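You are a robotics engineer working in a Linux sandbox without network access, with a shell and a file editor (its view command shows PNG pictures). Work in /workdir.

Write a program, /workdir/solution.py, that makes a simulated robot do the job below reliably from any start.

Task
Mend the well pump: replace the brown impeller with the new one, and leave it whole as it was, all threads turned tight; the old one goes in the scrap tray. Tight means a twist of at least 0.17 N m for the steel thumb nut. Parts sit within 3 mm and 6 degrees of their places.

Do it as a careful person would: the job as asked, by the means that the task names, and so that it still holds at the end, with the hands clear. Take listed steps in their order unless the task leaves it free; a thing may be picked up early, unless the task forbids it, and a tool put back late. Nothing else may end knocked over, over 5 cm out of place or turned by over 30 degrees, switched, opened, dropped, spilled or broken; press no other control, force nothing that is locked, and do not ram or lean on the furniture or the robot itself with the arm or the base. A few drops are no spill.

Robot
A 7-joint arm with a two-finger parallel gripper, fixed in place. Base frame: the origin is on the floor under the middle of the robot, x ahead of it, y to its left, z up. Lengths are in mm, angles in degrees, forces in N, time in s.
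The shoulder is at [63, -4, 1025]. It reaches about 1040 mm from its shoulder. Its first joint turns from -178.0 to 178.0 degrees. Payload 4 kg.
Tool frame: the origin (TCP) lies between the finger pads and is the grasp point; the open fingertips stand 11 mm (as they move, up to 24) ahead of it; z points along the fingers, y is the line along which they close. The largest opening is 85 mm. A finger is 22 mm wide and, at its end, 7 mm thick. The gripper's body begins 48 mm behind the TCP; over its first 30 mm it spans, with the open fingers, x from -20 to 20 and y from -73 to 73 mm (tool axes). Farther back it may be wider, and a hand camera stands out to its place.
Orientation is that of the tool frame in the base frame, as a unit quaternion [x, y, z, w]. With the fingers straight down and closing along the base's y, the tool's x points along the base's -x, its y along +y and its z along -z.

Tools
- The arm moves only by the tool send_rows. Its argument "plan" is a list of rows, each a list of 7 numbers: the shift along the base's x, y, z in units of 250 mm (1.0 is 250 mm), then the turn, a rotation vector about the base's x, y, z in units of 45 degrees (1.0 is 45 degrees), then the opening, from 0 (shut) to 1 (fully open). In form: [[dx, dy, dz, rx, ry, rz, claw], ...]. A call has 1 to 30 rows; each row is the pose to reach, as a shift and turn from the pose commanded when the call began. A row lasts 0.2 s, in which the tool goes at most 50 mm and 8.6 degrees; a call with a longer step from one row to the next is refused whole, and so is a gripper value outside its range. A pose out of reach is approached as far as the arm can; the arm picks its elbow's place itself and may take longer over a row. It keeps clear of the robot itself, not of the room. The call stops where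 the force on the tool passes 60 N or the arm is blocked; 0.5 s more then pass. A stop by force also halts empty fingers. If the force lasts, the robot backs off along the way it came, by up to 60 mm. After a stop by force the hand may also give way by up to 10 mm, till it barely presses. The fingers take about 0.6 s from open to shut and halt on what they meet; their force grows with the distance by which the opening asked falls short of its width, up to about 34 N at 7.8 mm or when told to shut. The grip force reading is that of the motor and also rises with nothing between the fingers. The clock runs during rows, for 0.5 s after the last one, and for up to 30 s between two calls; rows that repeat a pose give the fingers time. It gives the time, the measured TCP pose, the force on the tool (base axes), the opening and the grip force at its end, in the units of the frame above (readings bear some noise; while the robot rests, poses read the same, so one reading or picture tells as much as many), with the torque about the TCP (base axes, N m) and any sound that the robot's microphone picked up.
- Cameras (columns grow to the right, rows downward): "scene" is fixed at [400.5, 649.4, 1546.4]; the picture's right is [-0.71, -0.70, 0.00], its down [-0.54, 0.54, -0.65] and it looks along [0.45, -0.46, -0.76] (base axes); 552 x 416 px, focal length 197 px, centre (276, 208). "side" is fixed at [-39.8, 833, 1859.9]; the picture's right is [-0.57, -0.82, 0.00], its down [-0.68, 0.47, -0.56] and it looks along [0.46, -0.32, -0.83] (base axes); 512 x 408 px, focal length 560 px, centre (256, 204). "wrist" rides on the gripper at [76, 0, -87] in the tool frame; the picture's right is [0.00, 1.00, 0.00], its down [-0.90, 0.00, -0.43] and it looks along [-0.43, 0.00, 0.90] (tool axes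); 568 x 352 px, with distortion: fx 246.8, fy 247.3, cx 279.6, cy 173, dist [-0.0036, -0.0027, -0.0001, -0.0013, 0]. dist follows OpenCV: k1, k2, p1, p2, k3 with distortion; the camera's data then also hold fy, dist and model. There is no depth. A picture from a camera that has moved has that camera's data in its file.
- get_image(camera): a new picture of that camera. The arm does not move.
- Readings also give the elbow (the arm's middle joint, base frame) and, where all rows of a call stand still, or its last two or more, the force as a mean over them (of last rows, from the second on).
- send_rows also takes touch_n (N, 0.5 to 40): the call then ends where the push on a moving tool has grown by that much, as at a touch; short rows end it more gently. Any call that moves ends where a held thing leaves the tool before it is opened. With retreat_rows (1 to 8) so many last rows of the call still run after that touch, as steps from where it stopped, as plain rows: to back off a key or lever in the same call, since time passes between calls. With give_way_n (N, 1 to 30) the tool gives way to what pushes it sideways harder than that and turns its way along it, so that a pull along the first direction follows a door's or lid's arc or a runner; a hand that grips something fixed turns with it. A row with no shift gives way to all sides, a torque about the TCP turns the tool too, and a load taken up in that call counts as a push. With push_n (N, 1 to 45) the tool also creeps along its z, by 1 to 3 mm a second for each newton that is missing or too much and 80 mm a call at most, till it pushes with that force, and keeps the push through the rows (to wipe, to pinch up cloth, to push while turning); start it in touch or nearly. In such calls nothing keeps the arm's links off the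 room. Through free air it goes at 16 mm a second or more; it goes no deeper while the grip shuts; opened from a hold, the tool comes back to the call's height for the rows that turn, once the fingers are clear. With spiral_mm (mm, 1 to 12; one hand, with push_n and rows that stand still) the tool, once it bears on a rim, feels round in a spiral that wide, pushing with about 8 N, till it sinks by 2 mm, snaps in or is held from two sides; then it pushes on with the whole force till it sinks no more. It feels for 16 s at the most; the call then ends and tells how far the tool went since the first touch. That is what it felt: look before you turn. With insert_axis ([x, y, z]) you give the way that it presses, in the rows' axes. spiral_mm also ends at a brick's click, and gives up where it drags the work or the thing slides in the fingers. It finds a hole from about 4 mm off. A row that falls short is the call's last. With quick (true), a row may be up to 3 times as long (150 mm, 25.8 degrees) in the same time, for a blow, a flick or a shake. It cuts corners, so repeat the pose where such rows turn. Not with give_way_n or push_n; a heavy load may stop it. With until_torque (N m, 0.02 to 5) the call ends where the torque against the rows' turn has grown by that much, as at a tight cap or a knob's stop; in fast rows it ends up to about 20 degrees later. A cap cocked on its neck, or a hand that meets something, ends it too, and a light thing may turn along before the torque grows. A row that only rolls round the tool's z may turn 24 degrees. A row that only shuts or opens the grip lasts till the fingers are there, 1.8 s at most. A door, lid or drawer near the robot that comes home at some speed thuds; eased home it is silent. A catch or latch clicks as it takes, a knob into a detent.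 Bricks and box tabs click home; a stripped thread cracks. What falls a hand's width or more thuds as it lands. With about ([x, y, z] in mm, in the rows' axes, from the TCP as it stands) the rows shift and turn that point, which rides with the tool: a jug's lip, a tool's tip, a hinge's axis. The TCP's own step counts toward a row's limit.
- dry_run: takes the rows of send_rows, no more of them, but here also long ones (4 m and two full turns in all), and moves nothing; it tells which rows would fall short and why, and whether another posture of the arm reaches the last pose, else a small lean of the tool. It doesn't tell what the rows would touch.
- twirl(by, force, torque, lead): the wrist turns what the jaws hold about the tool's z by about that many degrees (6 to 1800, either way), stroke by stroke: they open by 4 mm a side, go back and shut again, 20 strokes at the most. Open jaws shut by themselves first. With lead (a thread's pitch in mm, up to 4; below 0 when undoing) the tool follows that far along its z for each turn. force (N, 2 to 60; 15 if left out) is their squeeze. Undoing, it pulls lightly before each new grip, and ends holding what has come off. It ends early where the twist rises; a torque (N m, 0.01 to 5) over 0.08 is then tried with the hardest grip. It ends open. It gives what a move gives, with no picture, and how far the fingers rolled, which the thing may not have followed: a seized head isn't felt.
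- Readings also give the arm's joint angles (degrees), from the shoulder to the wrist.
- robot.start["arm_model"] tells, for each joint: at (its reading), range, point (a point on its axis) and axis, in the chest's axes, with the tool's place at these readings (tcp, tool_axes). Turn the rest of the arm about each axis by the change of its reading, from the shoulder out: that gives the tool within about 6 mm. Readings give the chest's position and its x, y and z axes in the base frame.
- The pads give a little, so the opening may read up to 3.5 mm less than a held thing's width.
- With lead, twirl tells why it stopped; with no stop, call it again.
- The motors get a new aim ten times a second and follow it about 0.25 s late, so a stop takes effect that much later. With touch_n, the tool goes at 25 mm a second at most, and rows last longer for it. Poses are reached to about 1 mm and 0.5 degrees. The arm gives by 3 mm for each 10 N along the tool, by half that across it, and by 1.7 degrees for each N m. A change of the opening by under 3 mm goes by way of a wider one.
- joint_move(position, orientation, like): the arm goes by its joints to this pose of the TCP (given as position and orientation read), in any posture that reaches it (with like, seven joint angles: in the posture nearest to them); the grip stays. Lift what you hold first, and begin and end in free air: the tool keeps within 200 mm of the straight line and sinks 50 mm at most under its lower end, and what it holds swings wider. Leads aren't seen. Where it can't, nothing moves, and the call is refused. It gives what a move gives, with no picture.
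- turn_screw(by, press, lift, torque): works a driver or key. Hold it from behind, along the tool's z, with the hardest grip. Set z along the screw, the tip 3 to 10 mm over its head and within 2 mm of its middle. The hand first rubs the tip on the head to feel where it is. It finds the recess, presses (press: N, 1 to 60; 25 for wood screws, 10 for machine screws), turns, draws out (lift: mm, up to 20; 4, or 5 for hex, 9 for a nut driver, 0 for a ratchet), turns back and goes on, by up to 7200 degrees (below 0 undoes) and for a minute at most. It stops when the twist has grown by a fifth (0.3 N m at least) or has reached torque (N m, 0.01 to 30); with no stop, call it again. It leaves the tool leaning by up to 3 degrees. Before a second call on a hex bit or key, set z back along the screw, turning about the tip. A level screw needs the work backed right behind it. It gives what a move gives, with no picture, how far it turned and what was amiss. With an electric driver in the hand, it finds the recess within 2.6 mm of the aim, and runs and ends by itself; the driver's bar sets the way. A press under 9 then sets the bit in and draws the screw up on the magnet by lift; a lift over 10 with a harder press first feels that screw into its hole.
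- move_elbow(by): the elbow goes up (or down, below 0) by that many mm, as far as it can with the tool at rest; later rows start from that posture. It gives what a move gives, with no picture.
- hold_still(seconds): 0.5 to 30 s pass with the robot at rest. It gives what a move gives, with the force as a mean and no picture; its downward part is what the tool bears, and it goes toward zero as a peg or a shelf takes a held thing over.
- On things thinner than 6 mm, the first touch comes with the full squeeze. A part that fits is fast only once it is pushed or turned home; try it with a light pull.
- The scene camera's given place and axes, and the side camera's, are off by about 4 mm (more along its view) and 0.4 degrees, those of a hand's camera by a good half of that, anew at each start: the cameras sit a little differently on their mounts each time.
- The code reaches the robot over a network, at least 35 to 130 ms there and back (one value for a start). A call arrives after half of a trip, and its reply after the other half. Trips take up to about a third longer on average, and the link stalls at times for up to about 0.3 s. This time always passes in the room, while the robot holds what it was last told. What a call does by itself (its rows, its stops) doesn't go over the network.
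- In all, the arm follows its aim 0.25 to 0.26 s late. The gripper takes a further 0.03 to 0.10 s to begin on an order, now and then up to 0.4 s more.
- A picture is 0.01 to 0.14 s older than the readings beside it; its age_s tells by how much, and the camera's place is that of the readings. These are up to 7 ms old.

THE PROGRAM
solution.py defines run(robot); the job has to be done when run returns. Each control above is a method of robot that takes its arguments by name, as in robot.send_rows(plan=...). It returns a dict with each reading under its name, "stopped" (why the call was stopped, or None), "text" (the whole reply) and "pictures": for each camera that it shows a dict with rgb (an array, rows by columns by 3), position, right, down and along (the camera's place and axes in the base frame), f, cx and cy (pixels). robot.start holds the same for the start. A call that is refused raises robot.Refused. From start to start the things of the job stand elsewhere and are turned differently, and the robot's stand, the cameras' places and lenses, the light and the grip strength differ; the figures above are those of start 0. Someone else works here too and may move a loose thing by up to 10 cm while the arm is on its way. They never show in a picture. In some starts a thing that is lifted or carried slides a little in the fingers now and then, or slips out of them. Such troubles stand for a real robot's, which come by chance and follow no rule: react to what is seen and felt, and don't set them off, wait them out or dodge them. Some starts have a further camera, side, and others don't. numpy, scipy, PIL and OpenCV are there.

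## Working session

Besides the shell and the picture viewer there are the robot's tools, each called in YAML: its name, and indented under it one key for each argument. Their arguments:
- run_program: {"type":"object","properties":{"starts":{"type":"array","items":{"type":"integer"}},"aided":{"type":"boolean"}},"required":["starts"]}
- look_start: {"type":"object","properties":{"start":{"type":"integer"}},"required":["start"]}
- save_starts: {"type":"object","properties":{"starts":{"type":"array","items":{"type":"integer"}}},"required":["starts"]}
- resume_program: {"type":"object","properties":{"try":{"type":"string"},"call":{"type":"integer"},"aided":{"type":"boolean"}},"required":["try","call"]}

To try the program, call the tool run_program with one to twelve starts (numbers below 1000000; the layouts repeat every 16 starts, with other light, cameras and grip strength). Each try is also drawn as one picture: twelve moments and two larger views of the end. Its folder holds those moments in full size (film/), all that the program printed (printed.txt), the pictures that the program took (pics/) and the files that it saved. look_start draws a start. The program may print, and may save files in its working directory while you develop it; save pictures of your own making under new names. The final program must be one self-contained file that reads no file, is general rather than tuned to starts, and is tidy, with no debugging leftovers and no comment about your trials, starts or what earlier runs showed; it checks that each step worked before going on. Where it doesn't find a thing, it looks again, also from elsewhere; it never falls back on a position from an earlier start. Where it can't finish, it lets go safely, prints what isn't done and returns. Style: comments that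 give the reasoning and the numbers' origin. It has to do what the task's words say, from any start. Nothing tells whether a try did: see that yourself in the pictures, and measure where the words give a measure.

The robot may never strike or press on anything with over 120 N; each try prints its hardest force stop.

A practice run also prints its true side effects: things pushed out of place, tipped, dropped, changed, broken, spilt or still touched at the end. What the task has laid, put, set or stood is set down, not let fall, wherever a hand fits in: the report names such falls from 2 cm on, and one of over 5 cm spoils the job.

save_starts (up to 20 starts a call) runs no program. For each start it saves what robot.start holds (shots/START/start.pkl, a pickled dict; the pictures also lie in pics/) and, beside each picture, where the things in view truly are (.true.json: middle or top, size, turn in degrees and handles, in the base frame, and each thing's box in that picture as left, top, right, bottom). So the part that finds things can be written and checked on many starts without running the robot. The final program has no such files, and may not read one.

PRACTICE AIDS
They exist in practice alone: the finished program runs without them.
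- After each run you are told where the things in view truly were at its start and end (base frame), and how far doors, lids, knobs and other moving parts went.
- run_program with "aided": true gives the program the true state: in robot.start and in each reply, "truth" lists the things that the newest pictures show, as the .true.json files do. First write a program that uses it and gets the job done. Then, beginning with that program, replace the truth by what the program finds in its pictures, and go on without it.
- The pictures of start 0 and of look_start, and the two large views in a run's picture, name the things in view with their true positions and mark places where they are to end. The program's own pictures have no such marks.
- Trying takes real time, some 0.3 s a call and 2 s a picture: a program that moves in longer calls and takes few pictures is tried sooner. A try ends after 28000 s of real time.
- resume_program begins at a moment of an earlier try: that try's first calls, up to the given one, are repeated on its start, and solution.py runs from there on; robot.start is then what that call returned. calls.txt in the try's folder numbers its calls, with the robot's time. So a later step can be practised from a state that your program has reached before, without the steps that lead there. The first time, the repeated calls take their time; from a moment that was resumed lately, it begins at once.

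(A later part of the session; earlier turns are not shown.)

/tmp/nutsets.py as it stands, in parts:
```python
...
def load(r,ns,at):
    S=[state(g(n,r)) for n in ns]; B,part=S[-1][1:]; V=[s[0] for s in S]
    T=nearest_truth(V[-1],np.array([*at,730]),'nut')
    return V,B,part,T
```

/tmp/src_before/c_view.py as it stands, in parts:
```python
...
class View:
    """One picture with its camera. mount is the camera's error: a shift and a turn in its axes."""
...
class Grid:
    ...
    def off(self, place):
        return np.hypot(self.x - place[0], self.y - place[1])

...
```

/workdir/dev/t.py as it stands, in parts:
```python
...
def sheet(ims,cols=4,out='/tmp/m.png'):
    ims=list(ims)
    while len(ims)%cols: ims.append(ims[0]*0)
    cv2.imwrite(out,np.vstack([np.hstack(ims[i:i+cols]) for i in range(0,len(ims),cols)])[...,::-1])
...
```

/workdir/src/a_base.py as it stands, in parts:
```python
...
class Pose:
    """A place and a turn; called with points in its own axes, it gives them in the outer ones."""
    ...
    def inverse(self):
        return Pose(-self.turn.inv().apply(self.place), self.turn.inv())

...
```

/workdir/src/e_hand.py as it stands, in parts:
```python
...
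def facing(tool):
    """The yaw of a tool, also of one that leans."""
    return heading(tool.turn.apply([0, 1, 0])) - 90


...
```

View /tmp/m.png

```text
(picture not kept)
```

```bash
cd /workdir && cat src/b_shapes.py src/c_view.py
```

```text
# ---------------------------------------------------------------- the shapes of the things

class Prism:
    """An upright prism; its section is a circle (given by a radius) or a convex polygon.
    One that is cut out is open at its 'top', at its 'bottom', or right 'through'."""

    def __init__(self, section, low, high, u=0.0, cut=None):
        self.round = np.isscalar(section)
        self.section = section if self.round else np.array(section, float)
        self.low, self.high, self.middle, self.cut = low, high, np.array([u, 0.0]), cut

    def distance(self, points):
        """How far outside the points are (below 0: inside); exact near the faces."""
        flat = points[..., :2] - self.middle
        if self.round:
            side = np.hypot(flat[..., 0], flat[..., 1]) - self.section
        else:
            run = np.roll(self.section, -1, 0) - self.section
            out = run[:, ::-1] * [1, -1] / np.linalg.norm(run, axis=1)[:, None]
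            side = (flat @ out.T - (out * self.section).sum(1)).max(-1)
        low = -math.inf if self.cut in ('bottom', 'through') else self.low
        high = math.inf if self.cut in ('top', 'through') else self.high
        return np.maximum(side, np.maximum(low - points[..., 2], points[..., 2] - high))

    def edges(self, eye, gap):
        """Short strokes (start, end) along both rims and the upright edges, as seen from eye."""
        if self.round:
            steps = max(16, int(2 * math.pi * self.section / gap))
            angles = np.linspace(0, 2 * math.pi, steps + 1)
            rim = self.section * np.c_[np.cos(angles), np.sin(angles)]
            to_eye = eye[:2] - self.middle
            aside = math.degrees(math.acos(min(1, self.section / (length(to_eye) + 1e-9))))
            posts = [self.section * level(heading(to_eye) + s * aside)[:2] for s in (-1, 1) if aside]
        else:
            posts = self.section
            rim = np.vstack([np.linspace(a, b, max(4, int(length(b - a) / gap)), endpoint=False)
                             for a, b in zip(posts, np.roll(posts, -1, 0))] + [posts[:1]])
        lines = [np.c_[rim + self.middle, np.full(len(rim), z)] for z in (self.low, self.high)]
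        steps = max(2, int((self.high - self.low) / gap / 2))
        lines += [np.linspace([*(p + self.middle), self.low], [*(p + self.middle), self.high], steps)
                  for p in posts]
        return np.vstack([line[:-1] for line in lines]), np.vstack([line[1:] for line in lines])


def hexagon(across_flats):
    """Two of its flats face along x."""
    return [across_flats / math.sqrt(3) * level(30 + 60 * k)[:2] for k in range(6)]


def oblong(long, wide):
    return np.array([[1, -1], [1, 1], [-1, 1], [-1, -1]]) * [long / 2, wide / 2]


class Shape:
    """Prisms put together or cut out. The origin is the middle of the underside."""

    def __init__(self, *prisms):
        self.prisms = prisms
        self.height = max(p.high for p in prisms if not p.cut)
        self.radius = max(p.section if p.round else length(p.section[0]) for p in prisms)
        line = np.arange(-self.radius, self.radius + 1, 2.5)
        points = np.stack(np.meshgrid(line, line, np.arange(self.height, 0, -3)), -1).reshape(-1, 3)
        self.cloud = points[np.abs(self.distance(points) + 1) < 1.6]  # points all over its skin
        self.rims = np.vstack([p.edges(1e3 * UP, 6)[0] for p in prisms if not p.cut])
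        self.middle = self.height / 2 * UP

    def distance(self, points):
        solid = np.min([p.distance(points) for p in self.prisms if not p.cut], 0)
        return np.max([solid] + [-p.distance(points) for p in self.prisms if p.cut], 0)

    def flipped(self, pose):
        """The pose in which it takes up the same room end for end."""
        return pose * Pose(self.height * UP, spin(180, 0, 0))

    def resting(self, turn, place):
        """The pose, turned like this, on level ground with the middle over a place on that ground."""
        return Pose(place - [*turn.apply(self.middle)[:2], turn.apply(self.rims)[:, 2].min()], turn)

    def outline(self, eye):
        """Points on the edges that show from eye (in the shape's axes), and the edges' ways."""
        gap = 1.2 + self.radius / 25
        starts, ends = (np.vstack(x) for x in zip(*(p.edges(eye, gap) for p in self.prisms)))
        points, ways = (starts + ends) / 2, ends - starts
        ways /= np.linalg.norm(ways, axis=1)[:, None]
        sight = (eye - points) / np.linalg.norm(eye - points, axis=1)[:, None]
        shows, ray = np.ones(len(points), bool), points + sight
        for _ in range(16):  # toward the eye, each step as long as there is surely air
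            air = self.distance(ray)
            shows &= air > -0.3
            ray += sight * np.maximum(air, 1.8)[:, None]
        # A true edge has both matter and air next to it.
        around = self.distance(points[:, None] + 0.6 * (np.indices((2, 2, 2)).reshape(3, 8).T * 2 - 1))
        shows &= (around.min(1) < 0) & (around.max(1) > 0)
        return points[shows], ways[shows]


# The sizes are those of this type of pump, measured in close pictures and between the fingers.
ROD_SPAN = 52       # of each tie rod from the pump's axis
ROD_TOP = 143.5     # this and the next heights are over the table
SHAFT_TOP = 120
NUT_SEAT, HEAD_SEAT, SLEEVE_SEAT, DIFFUSER_SEAT, IMPELLER_SEAT = 132, 111, 44, 56, 57
STAGE, STAGES = 18, 3
PLATE = (170, 90, 10)
TRAY_SIZE, TRAY_FLOOR = (119, 99), 4

TRAY = Shape(Prism(oblong(*TRAY_SIZE), 0, 28), Prism(oblong(114, 94), TRAY_FLOOR, 28, cut='top'))
BASE = Shape(Prism(oblong(*PLATE[:2]), 0, PLATE[2]), Prism(30, 0, DIFFUSER_SEAT), Prism(4.6, 0, SHAFT_TOP),
             Prism(oblong(128, 24), 0, 20), *(Prism(3, 0, ROD_TOP, u) for u in (-ROD_SPAN, ROD_SPAN)))
SCREW = Shape(Prism(4.3, 0, 2.4))
SCREWS = [(u, v, PLATE[2]) for u in (-72, 72) for v in (-32, 32)]
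NUT = Shape(Prism(7, 0, 4), Prism(11.3, 4, 15), Prism(3.2, 0, 15, cut='through'))
SPOUT = Shape(Prism(13, 0, 1), Prism(9, 0, 1, cut='through'))
HEAD = Shape(Prism(24, 0, 11), Prism(28, 11, 21), Prism(oblong(128, 24), 13, 21),
             Prism(hexagon(32), 21, 35), Prism(13, 35, 55), Prism(9, 0, 55, cut='through'),
             *(Prism(4, 13, 21, u, cut='through') for u in (-ROD_SPAN, ROD_SPAN)))
SLEEVE = Shape(Prism(26.6, 0, 77.8), Prism(24.3, 0, 77.8, cut='through'))
DIFFUSER = Shape(Prism(22.7, 0, 17.8), Prism(8.6, 0, 17.8, cut='through'), Prism(21, 0, 14.8, cut='bottom'))
IMPELLER = Shape(Prism(19, 0, 8), Prism(8, 8, 18), Prism(hexagon(8.6), 0, 18, cut='through'))
HUB = Shape(Prism(8, 0, 10), Prism(hexagon(8.6), 0, 10, cut='through'))


def fingertip(opening):
    """How far the fingertips stand ahead of the TCP; they swing on 57 mm links."""
    return float(np.interp(opening, [0, 24, 38, 54, 70, 85], [24, 24, 22.6, 20, 16, 10.6]))


# ---------------------------------------------------------------- pictures

def pick(image, pixels):
    """The image's values at these (column, row) places, interpolated; 0 outside of it."""
    flat = pixels.reshape(-1, 2).astype(np.float32)
    flat = np.vstack([flat, np.zeros((512 - len(flat) % 512, 2), np.float32)]).reshape(-1, 512, 2)
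    values = cv2.remap(image, flat, None, cv2.INTER_LINEAR).reshape(-1, *image.shape[2:])
    return values[:pixels[..., 0].size].reshape(pixels.shape[:-1] + image.shape[2:])


def ramp(value, low, high):
    return np.clip((value - low) / (high - low), 0, 1)


class View:
    """One picture with its camera. mount is the camera's error: a shift and a turn in its axes."""

    FAIR_EDGE = 0.03  # slope of the log brightness per pixel; the grain gives about 0.005

    def __init__(self, picture, mount=np.zeros(6), tool=None, opening=85.0):
        axes = np.array([picture['right'], picture['down'], picture['along']], float).T
        self.told = Pose(picture['position'], Rotation.from_matrix(axes))
        self.focal = np.array([picture['f'], picture.get('fy', picture['f'])])
        self.centre = np.array([picture['cx'], picture['cy']])
        self.lens = picture.get('dist', np.zeros(5))
        self.tool, self.opening = tool, opening
        self.remount(mount)
        # Most of any picture is grey table and wall, which gives the camera's colour cast.
        rgb = np.asarray(picture['rgb'], np.float32)[..., :3]
        grey = rgb[(np.ptp(rgb, axis=2) < 0.3 * rgb.max(2)) & (rgb.min(2) > 70)]
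        cast = np.median(grey / grey.mean(1, keepdims=True), 0) if len(grey) > 500 else np.ones(3)
        self.rgb, self.glare = (rgb / cast).astype(np.float32), ramp(rgb[..., :2].min(2), 205, 225)
        logs = cv2.GaussianBlur(np.log(self.rgb + 25), (0, 0), 0.6)
        gx, gy = (cv2.Scharr(logs, -1, *order) / 32 for order in ((1, 0), (0, 1)))
        self.slopes = np.dstack([(gx * gx).mean(2), (gx * gy).mean(2), (gy * gy).mean(2)])
        self.rough_slopes = cv2.GaussianBlur(self.slopes, (0, 0), 1.5)  # edges that count 2 or 3 pixels off
        self.nearness = np.zeros(rgb.shape[:2], np.float32)

    def remount(self, mount):
        self.camera = self.told * Pose(mount[:3], spin(mount[3:]))

    def pixels(self, points):
        seen = (np.asarray(points, float) - self.camera.place) @ self.camera.turn.as_matrix()
        x, y = (np.clip(seen[..., k] / np.maximum(seen[..., 2], 1), -2, 2) for k in (0, 1))
        k1, k2, p1, p2, k3 = self.lens
        r = x * x + y * y
        gain = 1 + r * (k1 + r * (k2 + r * k3))
        bent = np.stack([x * gain + 2 * p1 * x * y + p2 * (r + 2 * x * x),
                         y * gain + 2 * p2 * x * y + p1 * (r + 2 * y * y)], -1)
        return bent * self.focal + self.centre

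    def within(self, pixels):
        return ((pixels > 3) & (pixels < np.array(self.rgb.shape[1::-1]) - 4)).all(-1)

    def cover(self, points):
        """Take note of things that stand in the picture, given as points on their skins."""
        pixels = self.pixels(points)
        inside = self.within(pixels)
        columns, rows = np.rint(pixels[inside]).astype(int).T
        self.nearness[:] = 0
        np.maximum.at(self.nearness, (rows, columns),
                      1 / np.linalg.norm(points[inside] - self.camera.place, axis=1))
        self.nearness = cv2.dilate(self.nearness, np.ones((7, 7), np.uint8))

    def shows(self, points):
        """Which points are in the picture, and not behind those things or the robot's own hand."""
        pixels = self.pixels(points)
        distance = np.linalg.norm(points - self.camera.place, axis=-1)
        clear = self.within(pixels) & (pick(self.nearness, pixels) * (distance - 8) < 1)
        if self.tool is None:
            return clear
        half, tip = self.opening / 2, fingertip(self.opening)
        boxes = [([-22, -45, -90], [22, 45, -43])]  # the palm
        for side in (-1, 1):  # each pad and its links, a little over their size
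            for x, near, far, low in ((12.5, half - 0.3, half + 10, tip + 1.5),
                                      (16, half + 2, half + 21, tip - 20),
                                      (21, min(half, 5), 75, tip - 40)):
                boxes.append(([-x, min(side * near, side * far), -60],
                              [x, max(side * near, side * far), low]))
        into = self.tool.inverse()
        eye = into(self.camera.place)
        sight = into(points) - eye + 1e-9
        for corners in boxes:
            a, b = ((np.array(corner) - eye) / sight for corner in corners)
            enter, leave = np.minimum(a, b).max(-1), np.maximum(a, b).min(-1)
            clear &= (enter > leave) | (enter > 1) | (leave < 0)
        return clear

    def tint(self, name):
        """How well each pixel has one of the job's colours, from 0 to 1."""
        r, g, b = np.moveaxis(self.rgb / (self.rgb.sum(2, keepdims=True) + 30), 2, 0)
        green = (g - b) / (np.abs(r - b) + 0.01)  # 0 for red, 1 for yellow
        return {'blue': lambda: ramp(b - r, 0.08, 0.16) * ramp(g - r, 0.03, 0.07),
                'red': lambda: ramp(r - g, 0.07, 0.13) * ramp(green, 0.25, 0.15),
                'brown': lambda: ramp(r - b, 0.1, 0.2) * ramp(green, 0.15, 0.25) * ramp(green, 0.6, 0.5),
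                'brass': lambda: ramp(r - b, 0.1, 0.2) * ramp(green, 0.45, 0.55)}[name]().astype(np.float32)

    def bare(self, seeds):
        """The pixels of bare table: the smooth patches of one hue that hold many of the seeds."""
        logs = cv2.GaussianBlur(np.log(self.rgb + 25), (0, 0), 1.2)
        slope = np.hypot(*(np.abs(cv2.Scharr(logs, -1, *order)).mean(2) / 32 for order in ((1, 0), (0, 1))))
        hue = cv2.GaussianBlur(logs[..., ::2] - logs[..., 1:2], (0, 0), 2)
        smooth = slope < 0.014  # soft shadows stay under this
        columns, rows = self.pixels(seeds[self.shows(seeds)]).astype(int).T
        rows, columns = rows[smooth[rows, columns]], columns[smooth[rows, columns]]
        if len(rows) < 20:
            return np.zeros(smooth.shape, np.float32)
        smooth &= np.linalg.norm(hue - np.median(hue[rows, columns], 0), axis=2) < 0.045
        patches, count = ndimage.label(ndimage.binary_opening(smooth, iterations=2))
        votes = np.bincount(patches[rows, columns], minlength=count + 1)
        votes[0] = 0
        return (votes > 0.2 * votes.max())[patches].astype(np.float32)

    def edge(self, pixels, normals, rough=False):
        """The picture's slope across an edge that is thought to be here, and along it."""
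        xx, xy, yy = np.moveaxis(pick(self.rough_slopes if rough else self.slopes, pixels), -1, 0)
        across = xx * normals[..., 0] ** 2 + 2 * xy * normals.prod(-1) + yy * normals[..., 1] ** 2
        return np.sqrt(np.maximum(across, 0)), np.sqrt(np.maximum(xx + yy - across, 0))

    def outline(self, shape, pose):
        """The shape's edge points as it would stand at pose, and their normals in the picture."""
        points, ways = shape.outline(pose.inverse()(self.camera.place))
        points, ways = pose(points), pose.turn.apply(ways)
        ways = self.pixels(points + ways) - self.pixels(points)
        return points, ways[:, ::-1] * [1, -1] / (np.linalg.norm(ways, axis=1)[:, None] + 1e-9)

    def match(self, shape, pose, shifts, rough=False):
        """For each shift of the pose: how much of the shape's outline is there, from 0 to 1."""
        points, normals = self.outline(shape, pose)
        shown = np.flatnonzero(self.shows(points))
        if len(shown) < 8:
            return np.zeros(len(shifts))
        used = shown[::max(1, len(shown) // 50)] if rough else shown
        across, along = self.edge(self.pixels(points[used] + shifts[:, None]), normals[used], rough)
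        sharp = np.maximum(across - 1.5 * along, 0)
        # What is mostly hidden can't score well.
        return (sharp / (sharp + self.FAIR_EDGE)).mean(1) * min(1, len(shown) / (0.6 * len(points)))

    def pulls(self, shape, posed, amounts, window):
        """For the outline's points at posed(amounts): how far off the nearest edge is, how well
        that is seen, and how the six amounts move them toward it (all in pixels)."""
        points, normals = self.outline(shape, posed(amounts))
        shown = self.shows(points)
        points, normals, offsets = points[shown], normals[shown], np.arange(-24, 25) / 4
        pixels = self.pixels(points)
        across, along = self.edge(pixels[:, None] + normals[:, None] * offsets[:, None], normals[:, None])
        across = ndimage.gaussian_filter1d(across, 1.6, axis=1)
        peaks = np.maximum(across - along, 0) * (across == ndimage.maximum_filter1d(across, 5, 1))
        peaks[:, np.abs(offsets) >= max(3, 1.2 * window)] = 0
        peaks = peaks / (peaks + self.FAIR_EDGE) * np.exp(-(offsets / window) ** 2 / 2)
        own = posed(amounts).inverse()(points)
        effect = np.stack([((self.pixels(posed(amounts + 0.01 * e)(own)) - pixels) * normals).sum(1)
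                           for e in np.eye(6)], 1) / 0.01
        return offsets[peaks.argmax(1)], peaks.max(1), effect


def match(views, shape, pose):
    return search(views, shape, [pose], np.zeros((1, 3)))[0]


def search(views, shape, poses, shifts, rough=False):
    """The best (match, pose) among these poses, each tried with all the shifts."""
    scores = np.mean([[view.match(shape, pose, shifts, rough) for pose in poses] for view in views], 0)
    which, where = np.unravel_index(scores.argmax(), scores.shape)
    return scores.max(), poses[which].shifted(shifts[where])


def fit(views, shape, pose, spread, axes=Rotation.identity(), rough=False):
    """Draw the outline onto the nearest edges. spread tells how far off the pose may be:
    three shifts and three turns (about the shape's middle) in the given axes."""
    def posed(amounts):
        shift, turn = (axes.apply(x) for x in np.reshape(amounts * spread, (2, 3)))
        return pose.turned(spin(turn), pose(shape.middle)).shifted(shift)

    amounts = np.zeros(6)
    for window in (5, 3.5) * rough + (2.5, 1.8, 1.3, 1.3):
        gaps, trust, effect = map(np.concatenate, zip(*(view.pulls(shape, posed, amounts, window) for view in views)))
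        change = np.zeros(6)
        for _ in range(6):
            # Neighbouring points err alike, so each counts as good to only a pixel.
            weighted = effect.T * trust / (1 + ((gaps - effect @ change) / (window / 3)) ** 2)
            change = np.linalg.solve(weighted @ effect + np.eye(6), weighted @ gaps - amounts)
        amounts += change
    return posed(amounts)


class Grid:
    """Square cells on a level plane, round a middle."""

    def __init__(self, middle, reach, cell):
        self.cell, self.corner = cell, np.array(middle[:2]) - reach
        self.x, self.y = np.indices((int(2 * reach / cell) + 1,) * 2) * cell + self.corner[:, None, None]

    def at(self, z):
        return np.dstack([self.x, self.y, np.full(self.x.shape, float(z))])

    def place(self, index, z):
        return np.array([self.x.flat[index], self.y.flat[index], z])

    def cells(self, points):
        """The rows and columns of the cells under these points."""
        index = np.rint((points[..., :2] - self.corner) / self.cell).astype(int)
        return tuple(np.moveaxis(np.clip(index, 0, len(self.x) - 1), -1, 0))

    def away(self, mask):
        """Each cell's distance from the nearest one in the mask."""
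        return ndimage.distance_transform_edt(~mask) * self.cell if mask.any() else np.full(mask.shape, 1e3)

    def off(self, place):
        return np.hypot(self.x - place[0], self.y - place[1])

    def outside(self, pose, long, wide):
        """Each cell's distance from an oblong at this pose (below 0: inside)."""
        over = np.abs(pose.inverse()(self.at(pose.place[2]))[..., :2]) - [long / 2, wide / 2]
        return np.linalg.norm(np.maximum(over, 0), axis=2) + np.minimum(over.max(2), 0)

    def stamp(self, yaw, long, wide, rim=0):
        """A filter for the mean over an oblong, or with rim (up to 16) over a band that runs round it."""
        small = Grid([0, 0], self.cell * math.ceil((math.hypot(long, wide) / 2 + 32) / self.cell), self.cell)
        gap = small.outside(upright([0, 0, 0], yaw), long, wide)
        weights = np.abs(gap - rim) <= rim / 2 if rim else ramp(gap, self.cell / 2, -self.cell / 2)
        return (weights / weights.sum()).astype(np.float32)


def spot_pump(views, grid, heights, yaws):
    """The best (score, pose) for a blue plate with a brass bar high over it. The leaflet's
    drawings have both colours too, but not at both heights."""
    tints = [(view.tint('blue'), view.tint('brass')) for view in views]
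    found = []
    stamps = [(grid.stamp(yaw, *PLATE[:2]), grid.stamp(yaw, *PLATE[:2], rim=16), grid.stamp(yaw, 90, 30))
              for yaw in yaws]
    for z in heights:
        planes = [(pick(blue, view.pixels(grid.at(z + PLATE[2]))),
                   pick(brass, view.pixels(grid.at(z + NUT_SEAT))))
                  for view, (blue, brass) in zip(views, tints)]
        for yaw, (plate, band, bar) in zip(yaws, stamps):
            score = np.mean([np.sqrt(np.maximum(cv2.filter2D(blue, -1, plate) - cv2.filter2D(blue, -1, band), 0)
                                     * np.maximum(cv2.filter2D(brass, -1, bar), 0))
                             for blue, brass in planes], 0)
            found.append((score.max(), upright(grid.place(score.argmax(), z), yaw)))
    return best(found)
```

```bash
cd /workdir && cp solution.py dev/final_v4.py && ./build.sh && cat src/g_plan.py src/e_hand.py
```

```text
2108 solution.py
# ---------------------------------------------------------------- where the hand has room

def grounded(part, held, opening, turn):
    """The tool's pose, turned like this, that brings the held part down at the origin; and how far
    the part has yet to drop if the fingers reach the ground first."""
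    tool = part.shape.resting(turn * held.turn, np.zeros(3)) * held.inverse()
    drop = max(0, -lowest(tool, opening))
    return tool.shifted((drop + 0.01) * UP), drop


def stance(part, held, opening):
    """(cost, tool pose) that sets a part, held like this, on the ground at the origin: upright if
    the hand can lean so far, or else in the rest that is next best. What is let go between two
    rests rocks, and from 25 degrees off it may well fall over."""
    down = hand_down(np.zeros(3), 0).turn
    turns = [Rotation.align_vectors([UP], [(down * held.turn).apply(UP)])[0] * down]
    turns += [down * spin(0, angle, 0) for angle in range(-45, 61, 5)]

    def option(turn):
        tool, drop = grounded(part, held, opening, turn)
        cost = min(rest + 3.6 * abs((tool * held).tilt - rest) for rest, _ in Part.RESTS[part.shape])
        return cost + 8 * drop + 1e3 * (lean(tool) > 60.5), tool

    return min(map(option, turns), key=lambda one: one[0])


class Room:
    """Chooses grips and places for one part, by how near the hand comes to everything else."""

    def __init__(self, bench, part):
        self.bench, self.hand, self.grid, self.part = bench, bench.hand, bench.grid, part
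        self.solids = [(shape, pose.inverse()) for shape, pose in bench.solids(part)]
        unknown = bench.unknown()  # how far off it is, at every 20 mm of height
        self.off_unknown = np.array([bench.grid.away(unknown > height) for height in range(0, 500, 20)])
        self.off_lumps = bench.grid.away(bench.lumps)

    def crowding(self, tool, opening, held=None):
        """The cost of going to this pose and back: 0 in the open, about 100 at 3 mm from something,
        and endless if the hand, or the part that it holds, would touch it or can't get there."""
        hover = tool * Pose(-HOVER * UP)
        if lowest(tool, opening) < self.bench.z or not all(map(self.hand.reaches, (tool, hover.shifted(80 * UP)))):
            return math.inf
        balls = hand_balls(opening)
        if held:  # the points of its rims, lifted off the ground on which it is to stand
            rims = tool.inverse()((tool * held)(self.part.shape.rims[::3]) + 8 * UP)
            balls = np.vstack([balls, np.c_[rims, np.full(len(rims), 0.5)]])
        way = [tool, tool * Pose(-HOVER / 2 * UP)]
        way += [pose.shifted(up * UP) for up in (20, 50, 90) for pose in (tool, hover)]
        centres, radii = np.array([pose(balls[:, :3]) for pose in way]), balls[:, 3]
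        cells, heights = self.grid.cells(centres), centres[..., 2] - self.bench.z
        gaps = np.min([shape.distance(into(centres)) for shape, into in self.solids], 0) - radii
        storeys = np.clip((heights - radii) // 20, 0, len(self.off_unknown) - 1).astype(int)
        gaps = np.minimum(gaps, self.off_unknown[(storeys, *cells)] - radii)
        if gaps.min() < 0.5:
            return math.inf
        # A lump may be a false one, and is taken to be as high as the small parts are.
        gaps = np.minimum(gaps, np.maximum(np.maximum(self.off_lumps[cells], heights - 25) - radii, 0))
        near = 5 * radii * np.exp(-gaps / 6) + 0.3 * np.maximum(radii - self.off_unknown[0][cells], 0)
        swing = self.bench.overswing(hover)
        return near.sum(1).max() + (40 * swing if swing < 8 else math.inf)

    def effort(self, tool):
        """A small cost for turning the last joint there."""
        return 0.1 * abs(self.hand.twist(tool) - self.hand.twist(self.hand.aim))

    def plain_grip(self):
        """The tool's pose for the plain grip on the part, or None. If there is room, it is the grip
        in which the part was put down, so that it goes back into the pump the way round it was."""
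        part, pose = self.part, self.part.pose
        if pose.tilt > 8:
            return None
        same = part.held and part.shape is not NUT
        first = facing(pose * part.held.inverse()) if same else 0
        flats = {HEAD: 180, IMPELLER: 60}.get(part.shape)
        yaws = pose.yaw + 90 + np.arange(0, 360, flats) if flats else first + np.arange(0, 360, 10)
        tools = [hand_down(pose([0, 0, part.hold - 20]) + 20 * UP, yaw) for yaw in yaws]
        costs = [0.5 * abs(wrap(facing(tool) - first)) if same else self.effort(tool) for tool in tools]
        return cheapest(zip(costs, tools), lambda tool: self.crowding(tool, part.width + GAPE))

    def any_grip(self):
        """(tool pose, width) of a grip by a waist, from whichever side there is room, that lets the
        part be set down most nearly upright; or None. The fingers always close across the part's axis."""
        part, shape = self.part, self.part.shape
        poses = [part.pose] + [shape.flipped(part.pose)] * (shape is SLEEVE)  # whose ends are alike
        options = []
        for pose, roll, angle in itertools.product(poses, range(0, 360, 15), range(-180, 180, 10)):
            if shape is not HEAD:  # a round part has no roll of its own; start from a level closing line
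                roll += heading(pose.turn.inv().apply(UP))
            turn = hand_down(np.zeros(3), roll).turn * spin(0, angle, 0)
            tool = pose * Pose(np.zeros(3), turn)
            askew = abs(90 - between(tool.turn.apply([0, 1, 0]), UP))
            if lean(tool) < 61 and askew < 35:
                cost = max(0, angle - 60, -40 - angle) + 0.3 * lean(tool) + 0.2 * min(abs(angle), 60) + 0.7 * askew
                # The waist lies so deep between the pads, and so far off their middle.
                options += [(cost + 2 * (14 - depth) + 2 * abs(aside), (pose, turn, angle, waist, depth, aside))
                            for waist in part.waists for depth in (3, 6, 10, 14) for aside in (-7, -3.5, 0, 3.5, 7)]

        def grip(option):
            _, turn, _, (height, width), depth, aside = option
            return Pose(height * UP, turn) * Pose([aside, 0, depth - fingertip(width)]), width

        def surcharge(option):
            (own, width), pose, angle = grip(option), option[0], option[2]
            if lowest(pose * own, width) < self.bench.z:
                return math.inf
            # The pads must touch the part at that waist, and nothing wider, even if they are a little off.
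            balls, misses = hand_balls(width), np.array([[0, 0, 0], [4, 0, 3.5], [-4, 0, 3.5]])
            gaps = shape.distance(own(balls[:, :3] + misses[:, None])) - balls[:, 3]
            if gaps.min() < -1.5 or gaps[0].min() > 1:
                return math.inf
            cost = self.crowding(pose * own, width + GAPE)
            if math.isfinite(cost):
                cost = 0.3 * cost + max(0, stance(part, own.inverse(), width)[0] - max(0, angle - 60, -40 - angle))
            return cost

        option = cheapest(options, surcharge)
        if option is None:
            return None
        part.pose = option[0]
        own, width = grip(option)
        return part.pose * own, width

    def stroke(self):
        """(tool pose, shift) in which the shut fingertips push the part toward the open."""
        bench, grid, part, balls = self.bench, self.grid, self.part, hand_balls(0)
        skin, into = part.pose(part.shape.cloud), part.pose.inverse()
        middle = np.array([*skin.mean(0)[:2], skin[:, 2].min() + fingertip(0)])
        free = np.minimum(grid.away(~bench.table() | (bench.stands(part) > PLATE[2] + 4)), 90)

        def gap(tool):
            return (part.shape.distance(into(tool(balls[:, :3]))) - balls[:, 3]).min()

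        def surcharge(option):
            tool, shift = option
            if min(gap(tool.shifted(up * UP)) for up in (0, 15, 30)) < 3 or gap(tool.shifted(shift / 3)) > 0:
                return math.inf
            return 0.3 * max(self.crowding(tool.shifted(t * shift), 0) for t in (0, 0.5, 1))

        options = []
        for way, far in itertools.product(range(0, 360, 30), (36, 60)):
            shift = far * level(way)
            swept = np.vstack([skin + t * shift + 2 * UP for t in (0.5, 1)])
            if min(shape.distance(own(swept)).min() for shape, own in self.solids) > 0:
                # The more squarely it is pushed, the less it spins away.
                options += [(2 * abs(aside) - 3 * free[grid.cells(middle + shift)],
                             (hand_down(middle + upright(up * UP, way)([-back, aside, 0]), way + yaw), shift))
                            for back in range(10, 81, 7) for aside in range(-40, 41, 10) for up in (4, 14)
                            for yaw in range(0, 360, 45)]
        option = cheapest(options, surcharge)
        if option is None:
            raise Failed(f'the hand has no room to get at the {part.name}')
        return option

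    def awkwardness(self, pose):
        """The cost of leaving the part like this. To stand it up from its side, the hand must come
        from where its top points, leaning by about 50 degrees."""
        if not 25 < pose.tilt < 155:
            return 0
        opening, turn = self.part.width + GAPE, spin(heading(pose.axis) * UP) * spin(0, 50, 0)
        tools = [Pose(pose(self.part.shape.middle), turn) * hand_down(np.zeros(3), yaw) for yaw in (0, 180)]
        tools = [tool.shifted(max(0, self.bench.z + 1 - lowest(tool, opening)) * UP) for tool in tools]
        return min([200] + [0.3 * self.crowding(tool, opening) for tool in tools])

    def putting(self, places, costs, leans=(0,), for_good=True):
        """The tool's pose that sets the held part down at one of these places, or None.
        By leaning outward, the hand reaches farther."""
        part, hand = self.part, self.hand
        _, tool = stance(part, part.held, part.gripped)
        # The arm leans the hand best to its side, so a part that needs that is turned to suit.
        sideways, now = (tool * part.held).tilt + lean(tool) > 20, hand.twist(hand.aim)
        options = [(cost + 5 * out + 0.2 * abs(abs(twist) - 90 if sideways else twist - now), (place, twist, out))
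                   for place, cost in zip(places, costs) for twist in range(-135, 136, 30) for out in leans]

        def goal(place, twist, out):
            turn = spin(hand.bearing(place) * UP) * spin(0, -out, 0) * spin((180 + twist) * UP) * tool.turn
            return grounded(part, part.held, part.gripped, turn)[0].shifted(place)

        def surcharge(option):
            tool = goal(*option)
            cost = self.crowding(tool, part.gripped + GAPE, part.held)
            return cost if for_good or math.isinf(cost) else cost + self.awkwardness(tool * part.held)

        chosen = cheapest(options, surcharge)
        return chosen and goal(*chosen)

    def parking(self, keep_clear):
        """The same for a free place on the table: near the pump, but not near the table's edge, where
        a part that slips would be lost, nor near the places where the hand still has to work."""
        bench, grid, shape = self.bench, self.grid, self.part.shape
        tall = shape.height > 40
        free = grid.away(~bench.top | (bench.stands(self.part) > 0) | bench.lumps) - min(shape.radius, 28)
        cost = (grid.off(bench.pump.place) + 6 * np.maximum(26 - free, 0)
                + (1 + tall) * np.maximum(190 - grid.away(bench.air()), 0)
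                + 2 * np.maximum(grid.off(self.hand.shoulder) - 630, 0))
        for place in keep_clear:
            cost += 4 * np.maximum((130 if tall else 90) - grid.off(place), 0)
        # Nor should the way there lead over the open sleeve, into which a part could fall.
        for place in [pose.place for solid, pose in bench.solids(self.part) if solid is SLEEVE]:
            if length((place - bench.pump.place)[:2]) > 50:
                seen = upright(place, heading(place - bench.pump.place)).inverse()(grid.at(0))
                cost += 3 * (seen[..., 0] > 0) * np.maximum(50 - np.abs(seen[..., 1]), 0)
        fits = (free > 5)[::3, ::3]
        goal = self.putting(grid.at(bench.z)[::3, ::3][fits], cost[::3, ::3][fits], for_good=False)
        if goal is None:
            raise Failed(f'there is no room on the table for the {self.part.name}')
        return goal


# ---------------------------------------------------------------- the arm

def hand_down(place, yaw):
    """The tool with its fingers straight down; yaw is the way that its camera looks."""
    return Pose(place, spin(yaw * UP) * Rotation.from_quat([0, 1, 0, 0]))


def facing(tool):
    """The yaw of a tool, also of one that leans."""
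    return heading(tool.turn.apply([0, 1, 0])) - 90


def lean(tool):
    return 180 - tool.tilt


def hand_balls(opening):
    """The hand and the wrist as balls (x, y, z, radius) in the tool's axes."""
    half, tip = opening / 2, fingertip(opening)
    balls = [(0, y, -67, 22) for y in (-53, -27, 0, 27, 53)]                      # the palm
    balls += [(x, y, -98, 24) for x, y in ((0, -48), (0, 48), (-22, -20), (-22, 20), (22, -20), (22, 20))]
    balls += [(58, 0, -96, 26), (82, 0, -96, 26), (30, 0, -147, 32), (62, -22, -147, 28), (62, 22, -147, 28)]  # cameras
    balls += [(0, 0, z, 50) for z in range(-150, -351, -50)]                      # the wrist
    for side in (-1, 1):                                                          # pads, then links
        balls += [(x, side * (half + 3.5), tip - back, 3.7) for x in (-7.5, 0, 7.5) for back in (3.7, 11, 18)]
        balls += [(x, side * (half + 8), tip - back, 6) for x in (-5, 5) for back in (12, 21)]
        balls += [(x, side * (half + 11), tip - back, 10) for x in (-6, 6) for back in (30, 42)]
        balls += [(0, side * (half + 18), -40, 20)]
    return np.array(balls, float)


def lowest(tool, opening):
    """The height of the hand's lowest point, less a margin for what its balls leave out."""
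    balls = hand_balls(opening)
    return (tool(balls[:, :3])[:, 2] - 1.35 * balls[:, 3]).min()


class Arm:
    """The arm's model, which tells beforehand what its joints will do."""

    def __init__(self, start):
        model = start['arm_model']
        self.at, self.axes, self.limits = (np.array(model[key], float) for key in ('at', 'axis', 'range'))
        self.points = np.array(model['point']) + start['chest position']
        self.tcp, self.tool_axes = np.array(model['tcp']) + start['chest position'], np.transpose(model['tool_axes'])
        self.shoulder = np.array([*self.points[0, :2], self.points[1, 2]])

    def links(self, joints):
        """The tool's place and axes at these joint angles, and each joint's place and axis."""
        turn, shift, points, axes = np.eye(3), np.zeros(3), [], []
        for point, axis, angle in zip(self.points, self.axes, np.radians(joints - self.at)):
            points.append(turn @ point + shift)
            axes.append(turn @ axis)
            turn = turn @ cv2.Rodrigues(axis * angle)[0]
            shift = points[-1] - turn @ point
        return turn @ self.tcp + shift, turn @ self.tool_axes, np.array(points), np.array(axes)

    def follow(self, joints, path):
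        """The joint angles and the elbow's place along a path. The joints move no more than they must."""
        for goal in path:
            place, turn, points, axes = self.links(joints)
            effect = np.r_[np.cross(axes, place - points).T / 1000, axes.T]
            miss = np.r_[(goal.place - place) / 1000, cv2.Rodrigues(goal.turn.as_matrix() @ turn.T)[0].ravel()]
            joints = joints + np.degrees(effect.T @ np.linalg.solve(effect @ effect.T + 1e-4 * np.eye(6), miss))
            yield joints, points[3]


class Hand:
    """Moves the tool. Rows count from the pose last commanded, so that one is kept in aim."""

    TWIST = 150  # the last joint ends at 175 degrees
    UPPER_ARM, FOREARM, WRIST = 421, 315, 310  # from the shoulder to the TCP, by the arm's model
    REACH = 725  # from the shoulder to the wrist, with the elbow still a little bent

    def __init__(self, robot):
        self.robot, self.now = robot, robot.start
        self.arm = Arm(robot.start)
        self.shoulder = self.arm.shoulder
        self.aim, self.asked = self.pose, 85.0
        self.mount = np.zeros(6)
        self.load = None  # the part that is in the fingers

    @property
    def pose(self):
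        return Pose(self.now['position'], Rotation.from_quat(self.now['orientation']))

    @property
    def opening(self):
        return self.now['opening']

    def bearing(self, place):
        return heading(place - self.shoulder)

    def twist(self, tool):
        """About where the last joint stands for this pose; 0 with the camera on the far side."""
        return wrap(facing(tool) - self.bearing(tool.place) + 180)

    def twisted(self, place, twist):
        return hand_down(place, self.bearing(place) + 180 + twist)

    def reaches(self, tool):
        """Whether the arm gets there with its elbow up, and its wrist neither straight nor at an end."""
        out = tool([0, 0, -self.WRIST]) - self.shoulder
        span = length(out)
        if not 320 < span <= self.REACH:
            return False
        dip = math.acos((span ** 2 + self.FOREARM ** 2 - self.UPPER_ARM ** 2) / (2 * span * self.FOREARM))
        forearm = spin(math.degrees(dip) * level(heading(out) + 90)).apply(out / span)
        return (25 < between(forearm, tool.axis) < 112
                and between(np.cross(tool.axis, forearm), tool.turn.apply([0, 1, 0])) <= self.TWIST + 1)

    def within_reach(self, tool):
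        """The pose, drawn in toward the robot as far as the arm's length needs."""
        out = tool([0, 0, -self.WRIST]) - self.shoulder
        most = math.sqrt(max((self.REACH - 5) ** 2 - out[2] ** 2, 1))
        return tool.shifted(-out * [1, 1, 0] * max(0, 1 - most / length(out[:2])))

    def send(self, steps, opening=None, **options):
        """Run rows of (shift, rotation vector). Tells whether they ran to their end."""
        self.asked = self.asked if opening is None else min(opening, 85)
        self.now = self.robot.send_rows(
            plan=[[*map(float, np.r_[shift / 250, turn / 45, self.asked / 85])] for shift, turn in steps],
            **options)
        shift, turn = steps[-1]
        self.aim = Pose(self.aim.place + shift, spin(turn) * self.aim.turn)
        short = self.now['stopped'] or 'out of reach' in self.now['text']
        if short or 'push_n' in options:
            self.aim = self.pose
        if self.load and self.opening < self.load.gripped - 3:
            # The part has gone, or it has slid to where it is thinner. Let the fingers come to rest.
            self.now = self.robot.hold_still(seconds=1)
            if self.opening < 6:
                raise Lost
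            self.load.gripped = self.opening
        return not short

    def path(self, start, goal, joint, step=45):
        """The rows' poses on a straight line, turning the way round that spares the last joint, which
        stands at about this angle. Leaning swings the whole arm, so that goes at half speed."""
        turn = (self.twist(goal) - joint - wrap(self.twist(start) - joint)
                + wrap(self.bearing(goal.place) - self.bearing(start.place)))
        if abs(self.twist(goal)) > self.TWIST + 15:
            turn = wrap(turn)
        tip = (spin(-turn * UP) * goal.turn * start.turn.inv()).as_rotvec(degrees=True)
        count = math.ceil(max(length(goal.place - start.place) / step, (abs(turn) + 2 * length(tip)) / 8.3, 1))
        return [Pose(start.place + (goal.place - start.place) * t, spin(turn * t * UP) * spin(tip * t) * start.turn)
                for t in np.arange(1, count + 1) / count]

    def elbows(self, goal, height):
        """Where the elbow goes if the hand crosses at this height, leans, and comes down to the goal.
        None if a joint nears its end, or the wrist nearly straightens, which makes the arm swing wildly."""
        joints, over = np.array(self.now['joint angles']), Pose([*goal.place[:2], height], goal.turn)
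        down, over = map(self.within_reach, (hand_down(over.place, facing(goal)), over))
        path = (self.path(self.aim, down, joints[6])[::-2][::-1] + self.path(down, over, self.twist(down))
                + self.path(over, goal, self.twist(goal)))
        joints, elbows = map(np.array, zip(*self.arm.follow(joints, path)))
        low, high = self.arm.limits.T
        return elbows if (joints > low + 3).all() and (joints < high - 1).all() and joints[:, 5].min() > 25 else None

    def move(self, goal, opening=None, step=45, rest=0, **options):
        """Straight to the goal. Tells whether the rows ran to their end."""
        path = self.path(self.aim, goal, self.now['joint angles'][6], step)
        batch = 20  # rows; their rotation vectors must stay under half a turn
        while path:
            steps = [(p.place - self.aim.place, (p.turn * self.aim.turn.inv()).as_rotvec(degrees=True))
                     for p in path[:batch]]
            path = path[batch:]
            if not self.send(steps + steps[-1:] * (0 if path else rest), opening, **options):
                # A slip that is already known of may still stop the next call.
                slipped = 'left the tool' in (self.now['stopped'] or '')
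                return slipped and self.move(goal, opening, step, rest, **options)
        return True

    def swing(self, bearing, **options):
        """Round to this bearing by the first joint alone, so that the camera, which stands out, isn't
        turned into a wall next to the hand. Even at full reach, 2.5 degrees are under a row's 50 mm."""
        turn = wrap(bearing - self.bearing(self.aim.place))
        calls = math.ceil(abs(turn) / 60)
        for _ in range(calls):
            angles = np.linspace(0, turn / calls, math.ceil(abs(turn) / calls / 2.5) + 1)[1:]
            places = [self.aim.turned(spin(angle * UP), self.shoulder).place for angle in angles]
            if not self.send([(place - self.aim.place, angle * UP) for place, angle in zip(places, angles)], **options):
                return

    def straighten(self):
        """An upper arm that leans backward has its first joint turned about, and would come to that
        joint's end over the table. Changing that throws the hand about, so it must be in the open."""
        joints, place = self.now['joint angles'], self.pose.place
        if joints[1] > 2:
            return
        bearing, twist = self.bearing(place), float(np.clip(joints[6], -120, 120))
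        for radius in (380, 430, 480):  # closer in, the upper arm stands about upright
            goal = self.twisted(np.array([*(self.shoulder + radius * level(bearing))[:2], place[2]]), twist)
            with contextlib.suppress(self.robot.Refused):
                self.now = self.robot.joint_move(position=goal.place.tolist(), orientation=goal.turn.as_quat().tolist(),
                                                 like=[bearing, 15, 0, 80, 0, 90, twist])
                self.aim = self.pose
                return

    def mind_elbow(self):
        """The elbow drifts aside as the hand turns to and fro. At its highest it is in line again."""
        aside = wrap(self.bearing(np.array(self.now['elbow'])) - self.bearing(self.aim.place))
        twist = self.twist(self.aim)  # which swings it by 0.08 times as much, but that comes back
        if abs(aside + 0.08 * twist) > 9 and abs(twist) < 65 and lean(self.aim) < 15:
            with contextlib.suppress(self.robot.Refused):
                self.now = self.robot.move_elbow(by=250)

    def settle(self):
        """Put the aim right, in free air. Half of the miss is taken for its error; the rest is
        the joints' friction, which leaves the tool up to a millimetre off, each time another way."""
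        miss = (self.pose.turn * self.aim.turn.inv()).as_rotvec(degrees=True)
        self.aim = Pose((self.aim.place + self.pose.place) / 2, spin(miss / 2) * self.aim.turn)

    def fly(self, goal, opening=None, step=45):
        """Through free air, to rest at the goal. A load goes at half speed, so as not to be flung."""
        for _ in range(2):
            self.move(goal, opening, min(step, 22) if self.load else step, rest=1)
            if length(self.pose.place - goal.place) < 4 or 'out of reach' in self.now['text']:
                return
            self.aim = self.pose
        if length(self.pose.place - goal.place) > 8:
            raise Failed('the arm is held up')

    def rise(self, by, step=12, **options):
        return self.move(self.aim.shifted(by * UP), step=step, **options)

    def creep(self, goal, stops, back=UP):
        """To the goal by way of stops so far back from it. Tells whether nothing was touched."""
        for stop in stops:
            if not self.move(goal.shifted(stop * back), step=5, touch_n=8):
                return False
            self.settle()
        return True

    def roll(self, angle, rise=0.0, step=12, **options):
        """Turn about the tool's axis, anticlockwise from above, and rise meanwhile."""
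        count = math.ceil(abs(angle) / step)
        return self.send([(-self.aim.axis * rise * t, -self.aim.axis * angle * t)
                          for t in np.arange(1, count + 1) / count], **options)

    def fingers(self, opening):
        if opening:
            self.load = None
        self.send([(np.zeros(3), np.zeros(3))], opening)

    def look(self):
        picture = self.robot.get_image(camera='wrist')['pictures']['wrist']
        return View(picture, self.mount, self.pose, self.opening)
```

run_program:
  starts: [8008]
  aided: true

```text
start 8008: the program ran to its end; ended at 993 s after 553 calls; force stops 0; side effects: none; picture: runs/042_start8008/film.png
truly, at the start (base frame, mm): impeller middle [399.0, 433.0, 729.0], turned 165.0 degrees; steel sleeve middle [477.0, 463.0, 803.0], turned -45.0 degrees; brass pump head middle [477.0, 463.0, 859.0], turned -45.0 degrees; steel thumb nut middle [441.0, 500.0, 860.0], turned -45.0 degrees; steel thumb nut middle [514.0, 426.0, 860.0], turned -45.0 degrees; scrap tray top [319.0, 555.0, 724.0], turned 56.0 degrees; scrap tray middle [319.0, 555.0, 734.0], turned 56.0 degrees
truly, at the end (base frame, mm): impeller middle [477.0, 463.0, 822.0], turned 75.0 degrees; steel sleeve middle [477.0, 463.0, 803.0], turned -44.0 degrees; brass pump head middle [478.0, 463.0, 859.0], turned -45.0 degrees; steel thumb nut middle [441.0, 500.0, 860.0], turned -41.0 degrees; steel thumb nut middle [514.0, 426.0, 860.0], turned 6.0 degrees; brown impeller middle [319.0, 554.0, 733.0], turned -10.0 degrees; scrap tray top [319.0, 555.0, 724.0], turned 56.0 degrees; scrap tray middle [319.0, 555.0, 734.0], turned 56.0 degrees; pump leaflet middle [714.0, 670.0, 853.0], turned -57.0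 degrees
The nuts bear a twist of 0.35 and 0.35 N m.
The pump is mended.
```

```bash
cd /workdir && grep -c . runs/042_start8008/log.txt; grep -n "SEEK\|Lost" runs/042_start8008/log.txt | cut -c1-200; cat runs/041_start8008/pics/156_wrist.json; cat > dev/off.py <<'EOF'
exec(open('/workdir/dev/t.py').read())
from PIL import Image
def png(d,n,mount=np.zeros(6),op=85):
    j=json.load(open(f'{d}/pics/{n:03d}_wrist.json')); j['rgb']=np.array(Image.open(f'{d}/pics/{n:03d}_wrist.png').convert('RGB'))
    v=View(j,mount,None,op); v.raw=j['rgb']
    c=Pose([76,0,-87],Rotation.from_matrix(np.array([[0,1,0],[-.9,0,-.43],[-.43,0,.9]]).T)); v.tool=v.told*c.inverse()
    return v
EOF
python - <<'EOF'
exec(open('/workdir/dev/off.py').read())
d='runs/041_start8008'
sheet([png(d,n).raw for n in (156,161,165,169,171,173)],2)
for n in (156,161,165): v=png(d,n); print(v.tool.place, facing(v.tool))
EOF
```

```text
655
{"position": [373.4, 484.7, 969.5], "right": [0.2088, 0.9779, -0.0041], "down": [0.885, -0.1872, 0.4262], "along": [0.416, -0.0927, -0.9046], "f": 246.8, "cx": 279.6, "cy": 173.0, "fy": 247.3, "dist": [-0.0036, -0.0027, -0.0001, -0.0013, 0], "model": "radial", "age_s": 0.094}[447.19 468.57 882.09] -12.054311988446244
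[496.75 484.06 881.04] -132.13490990592678
[485.4  434.39 882.64] -252.13984503384862
```

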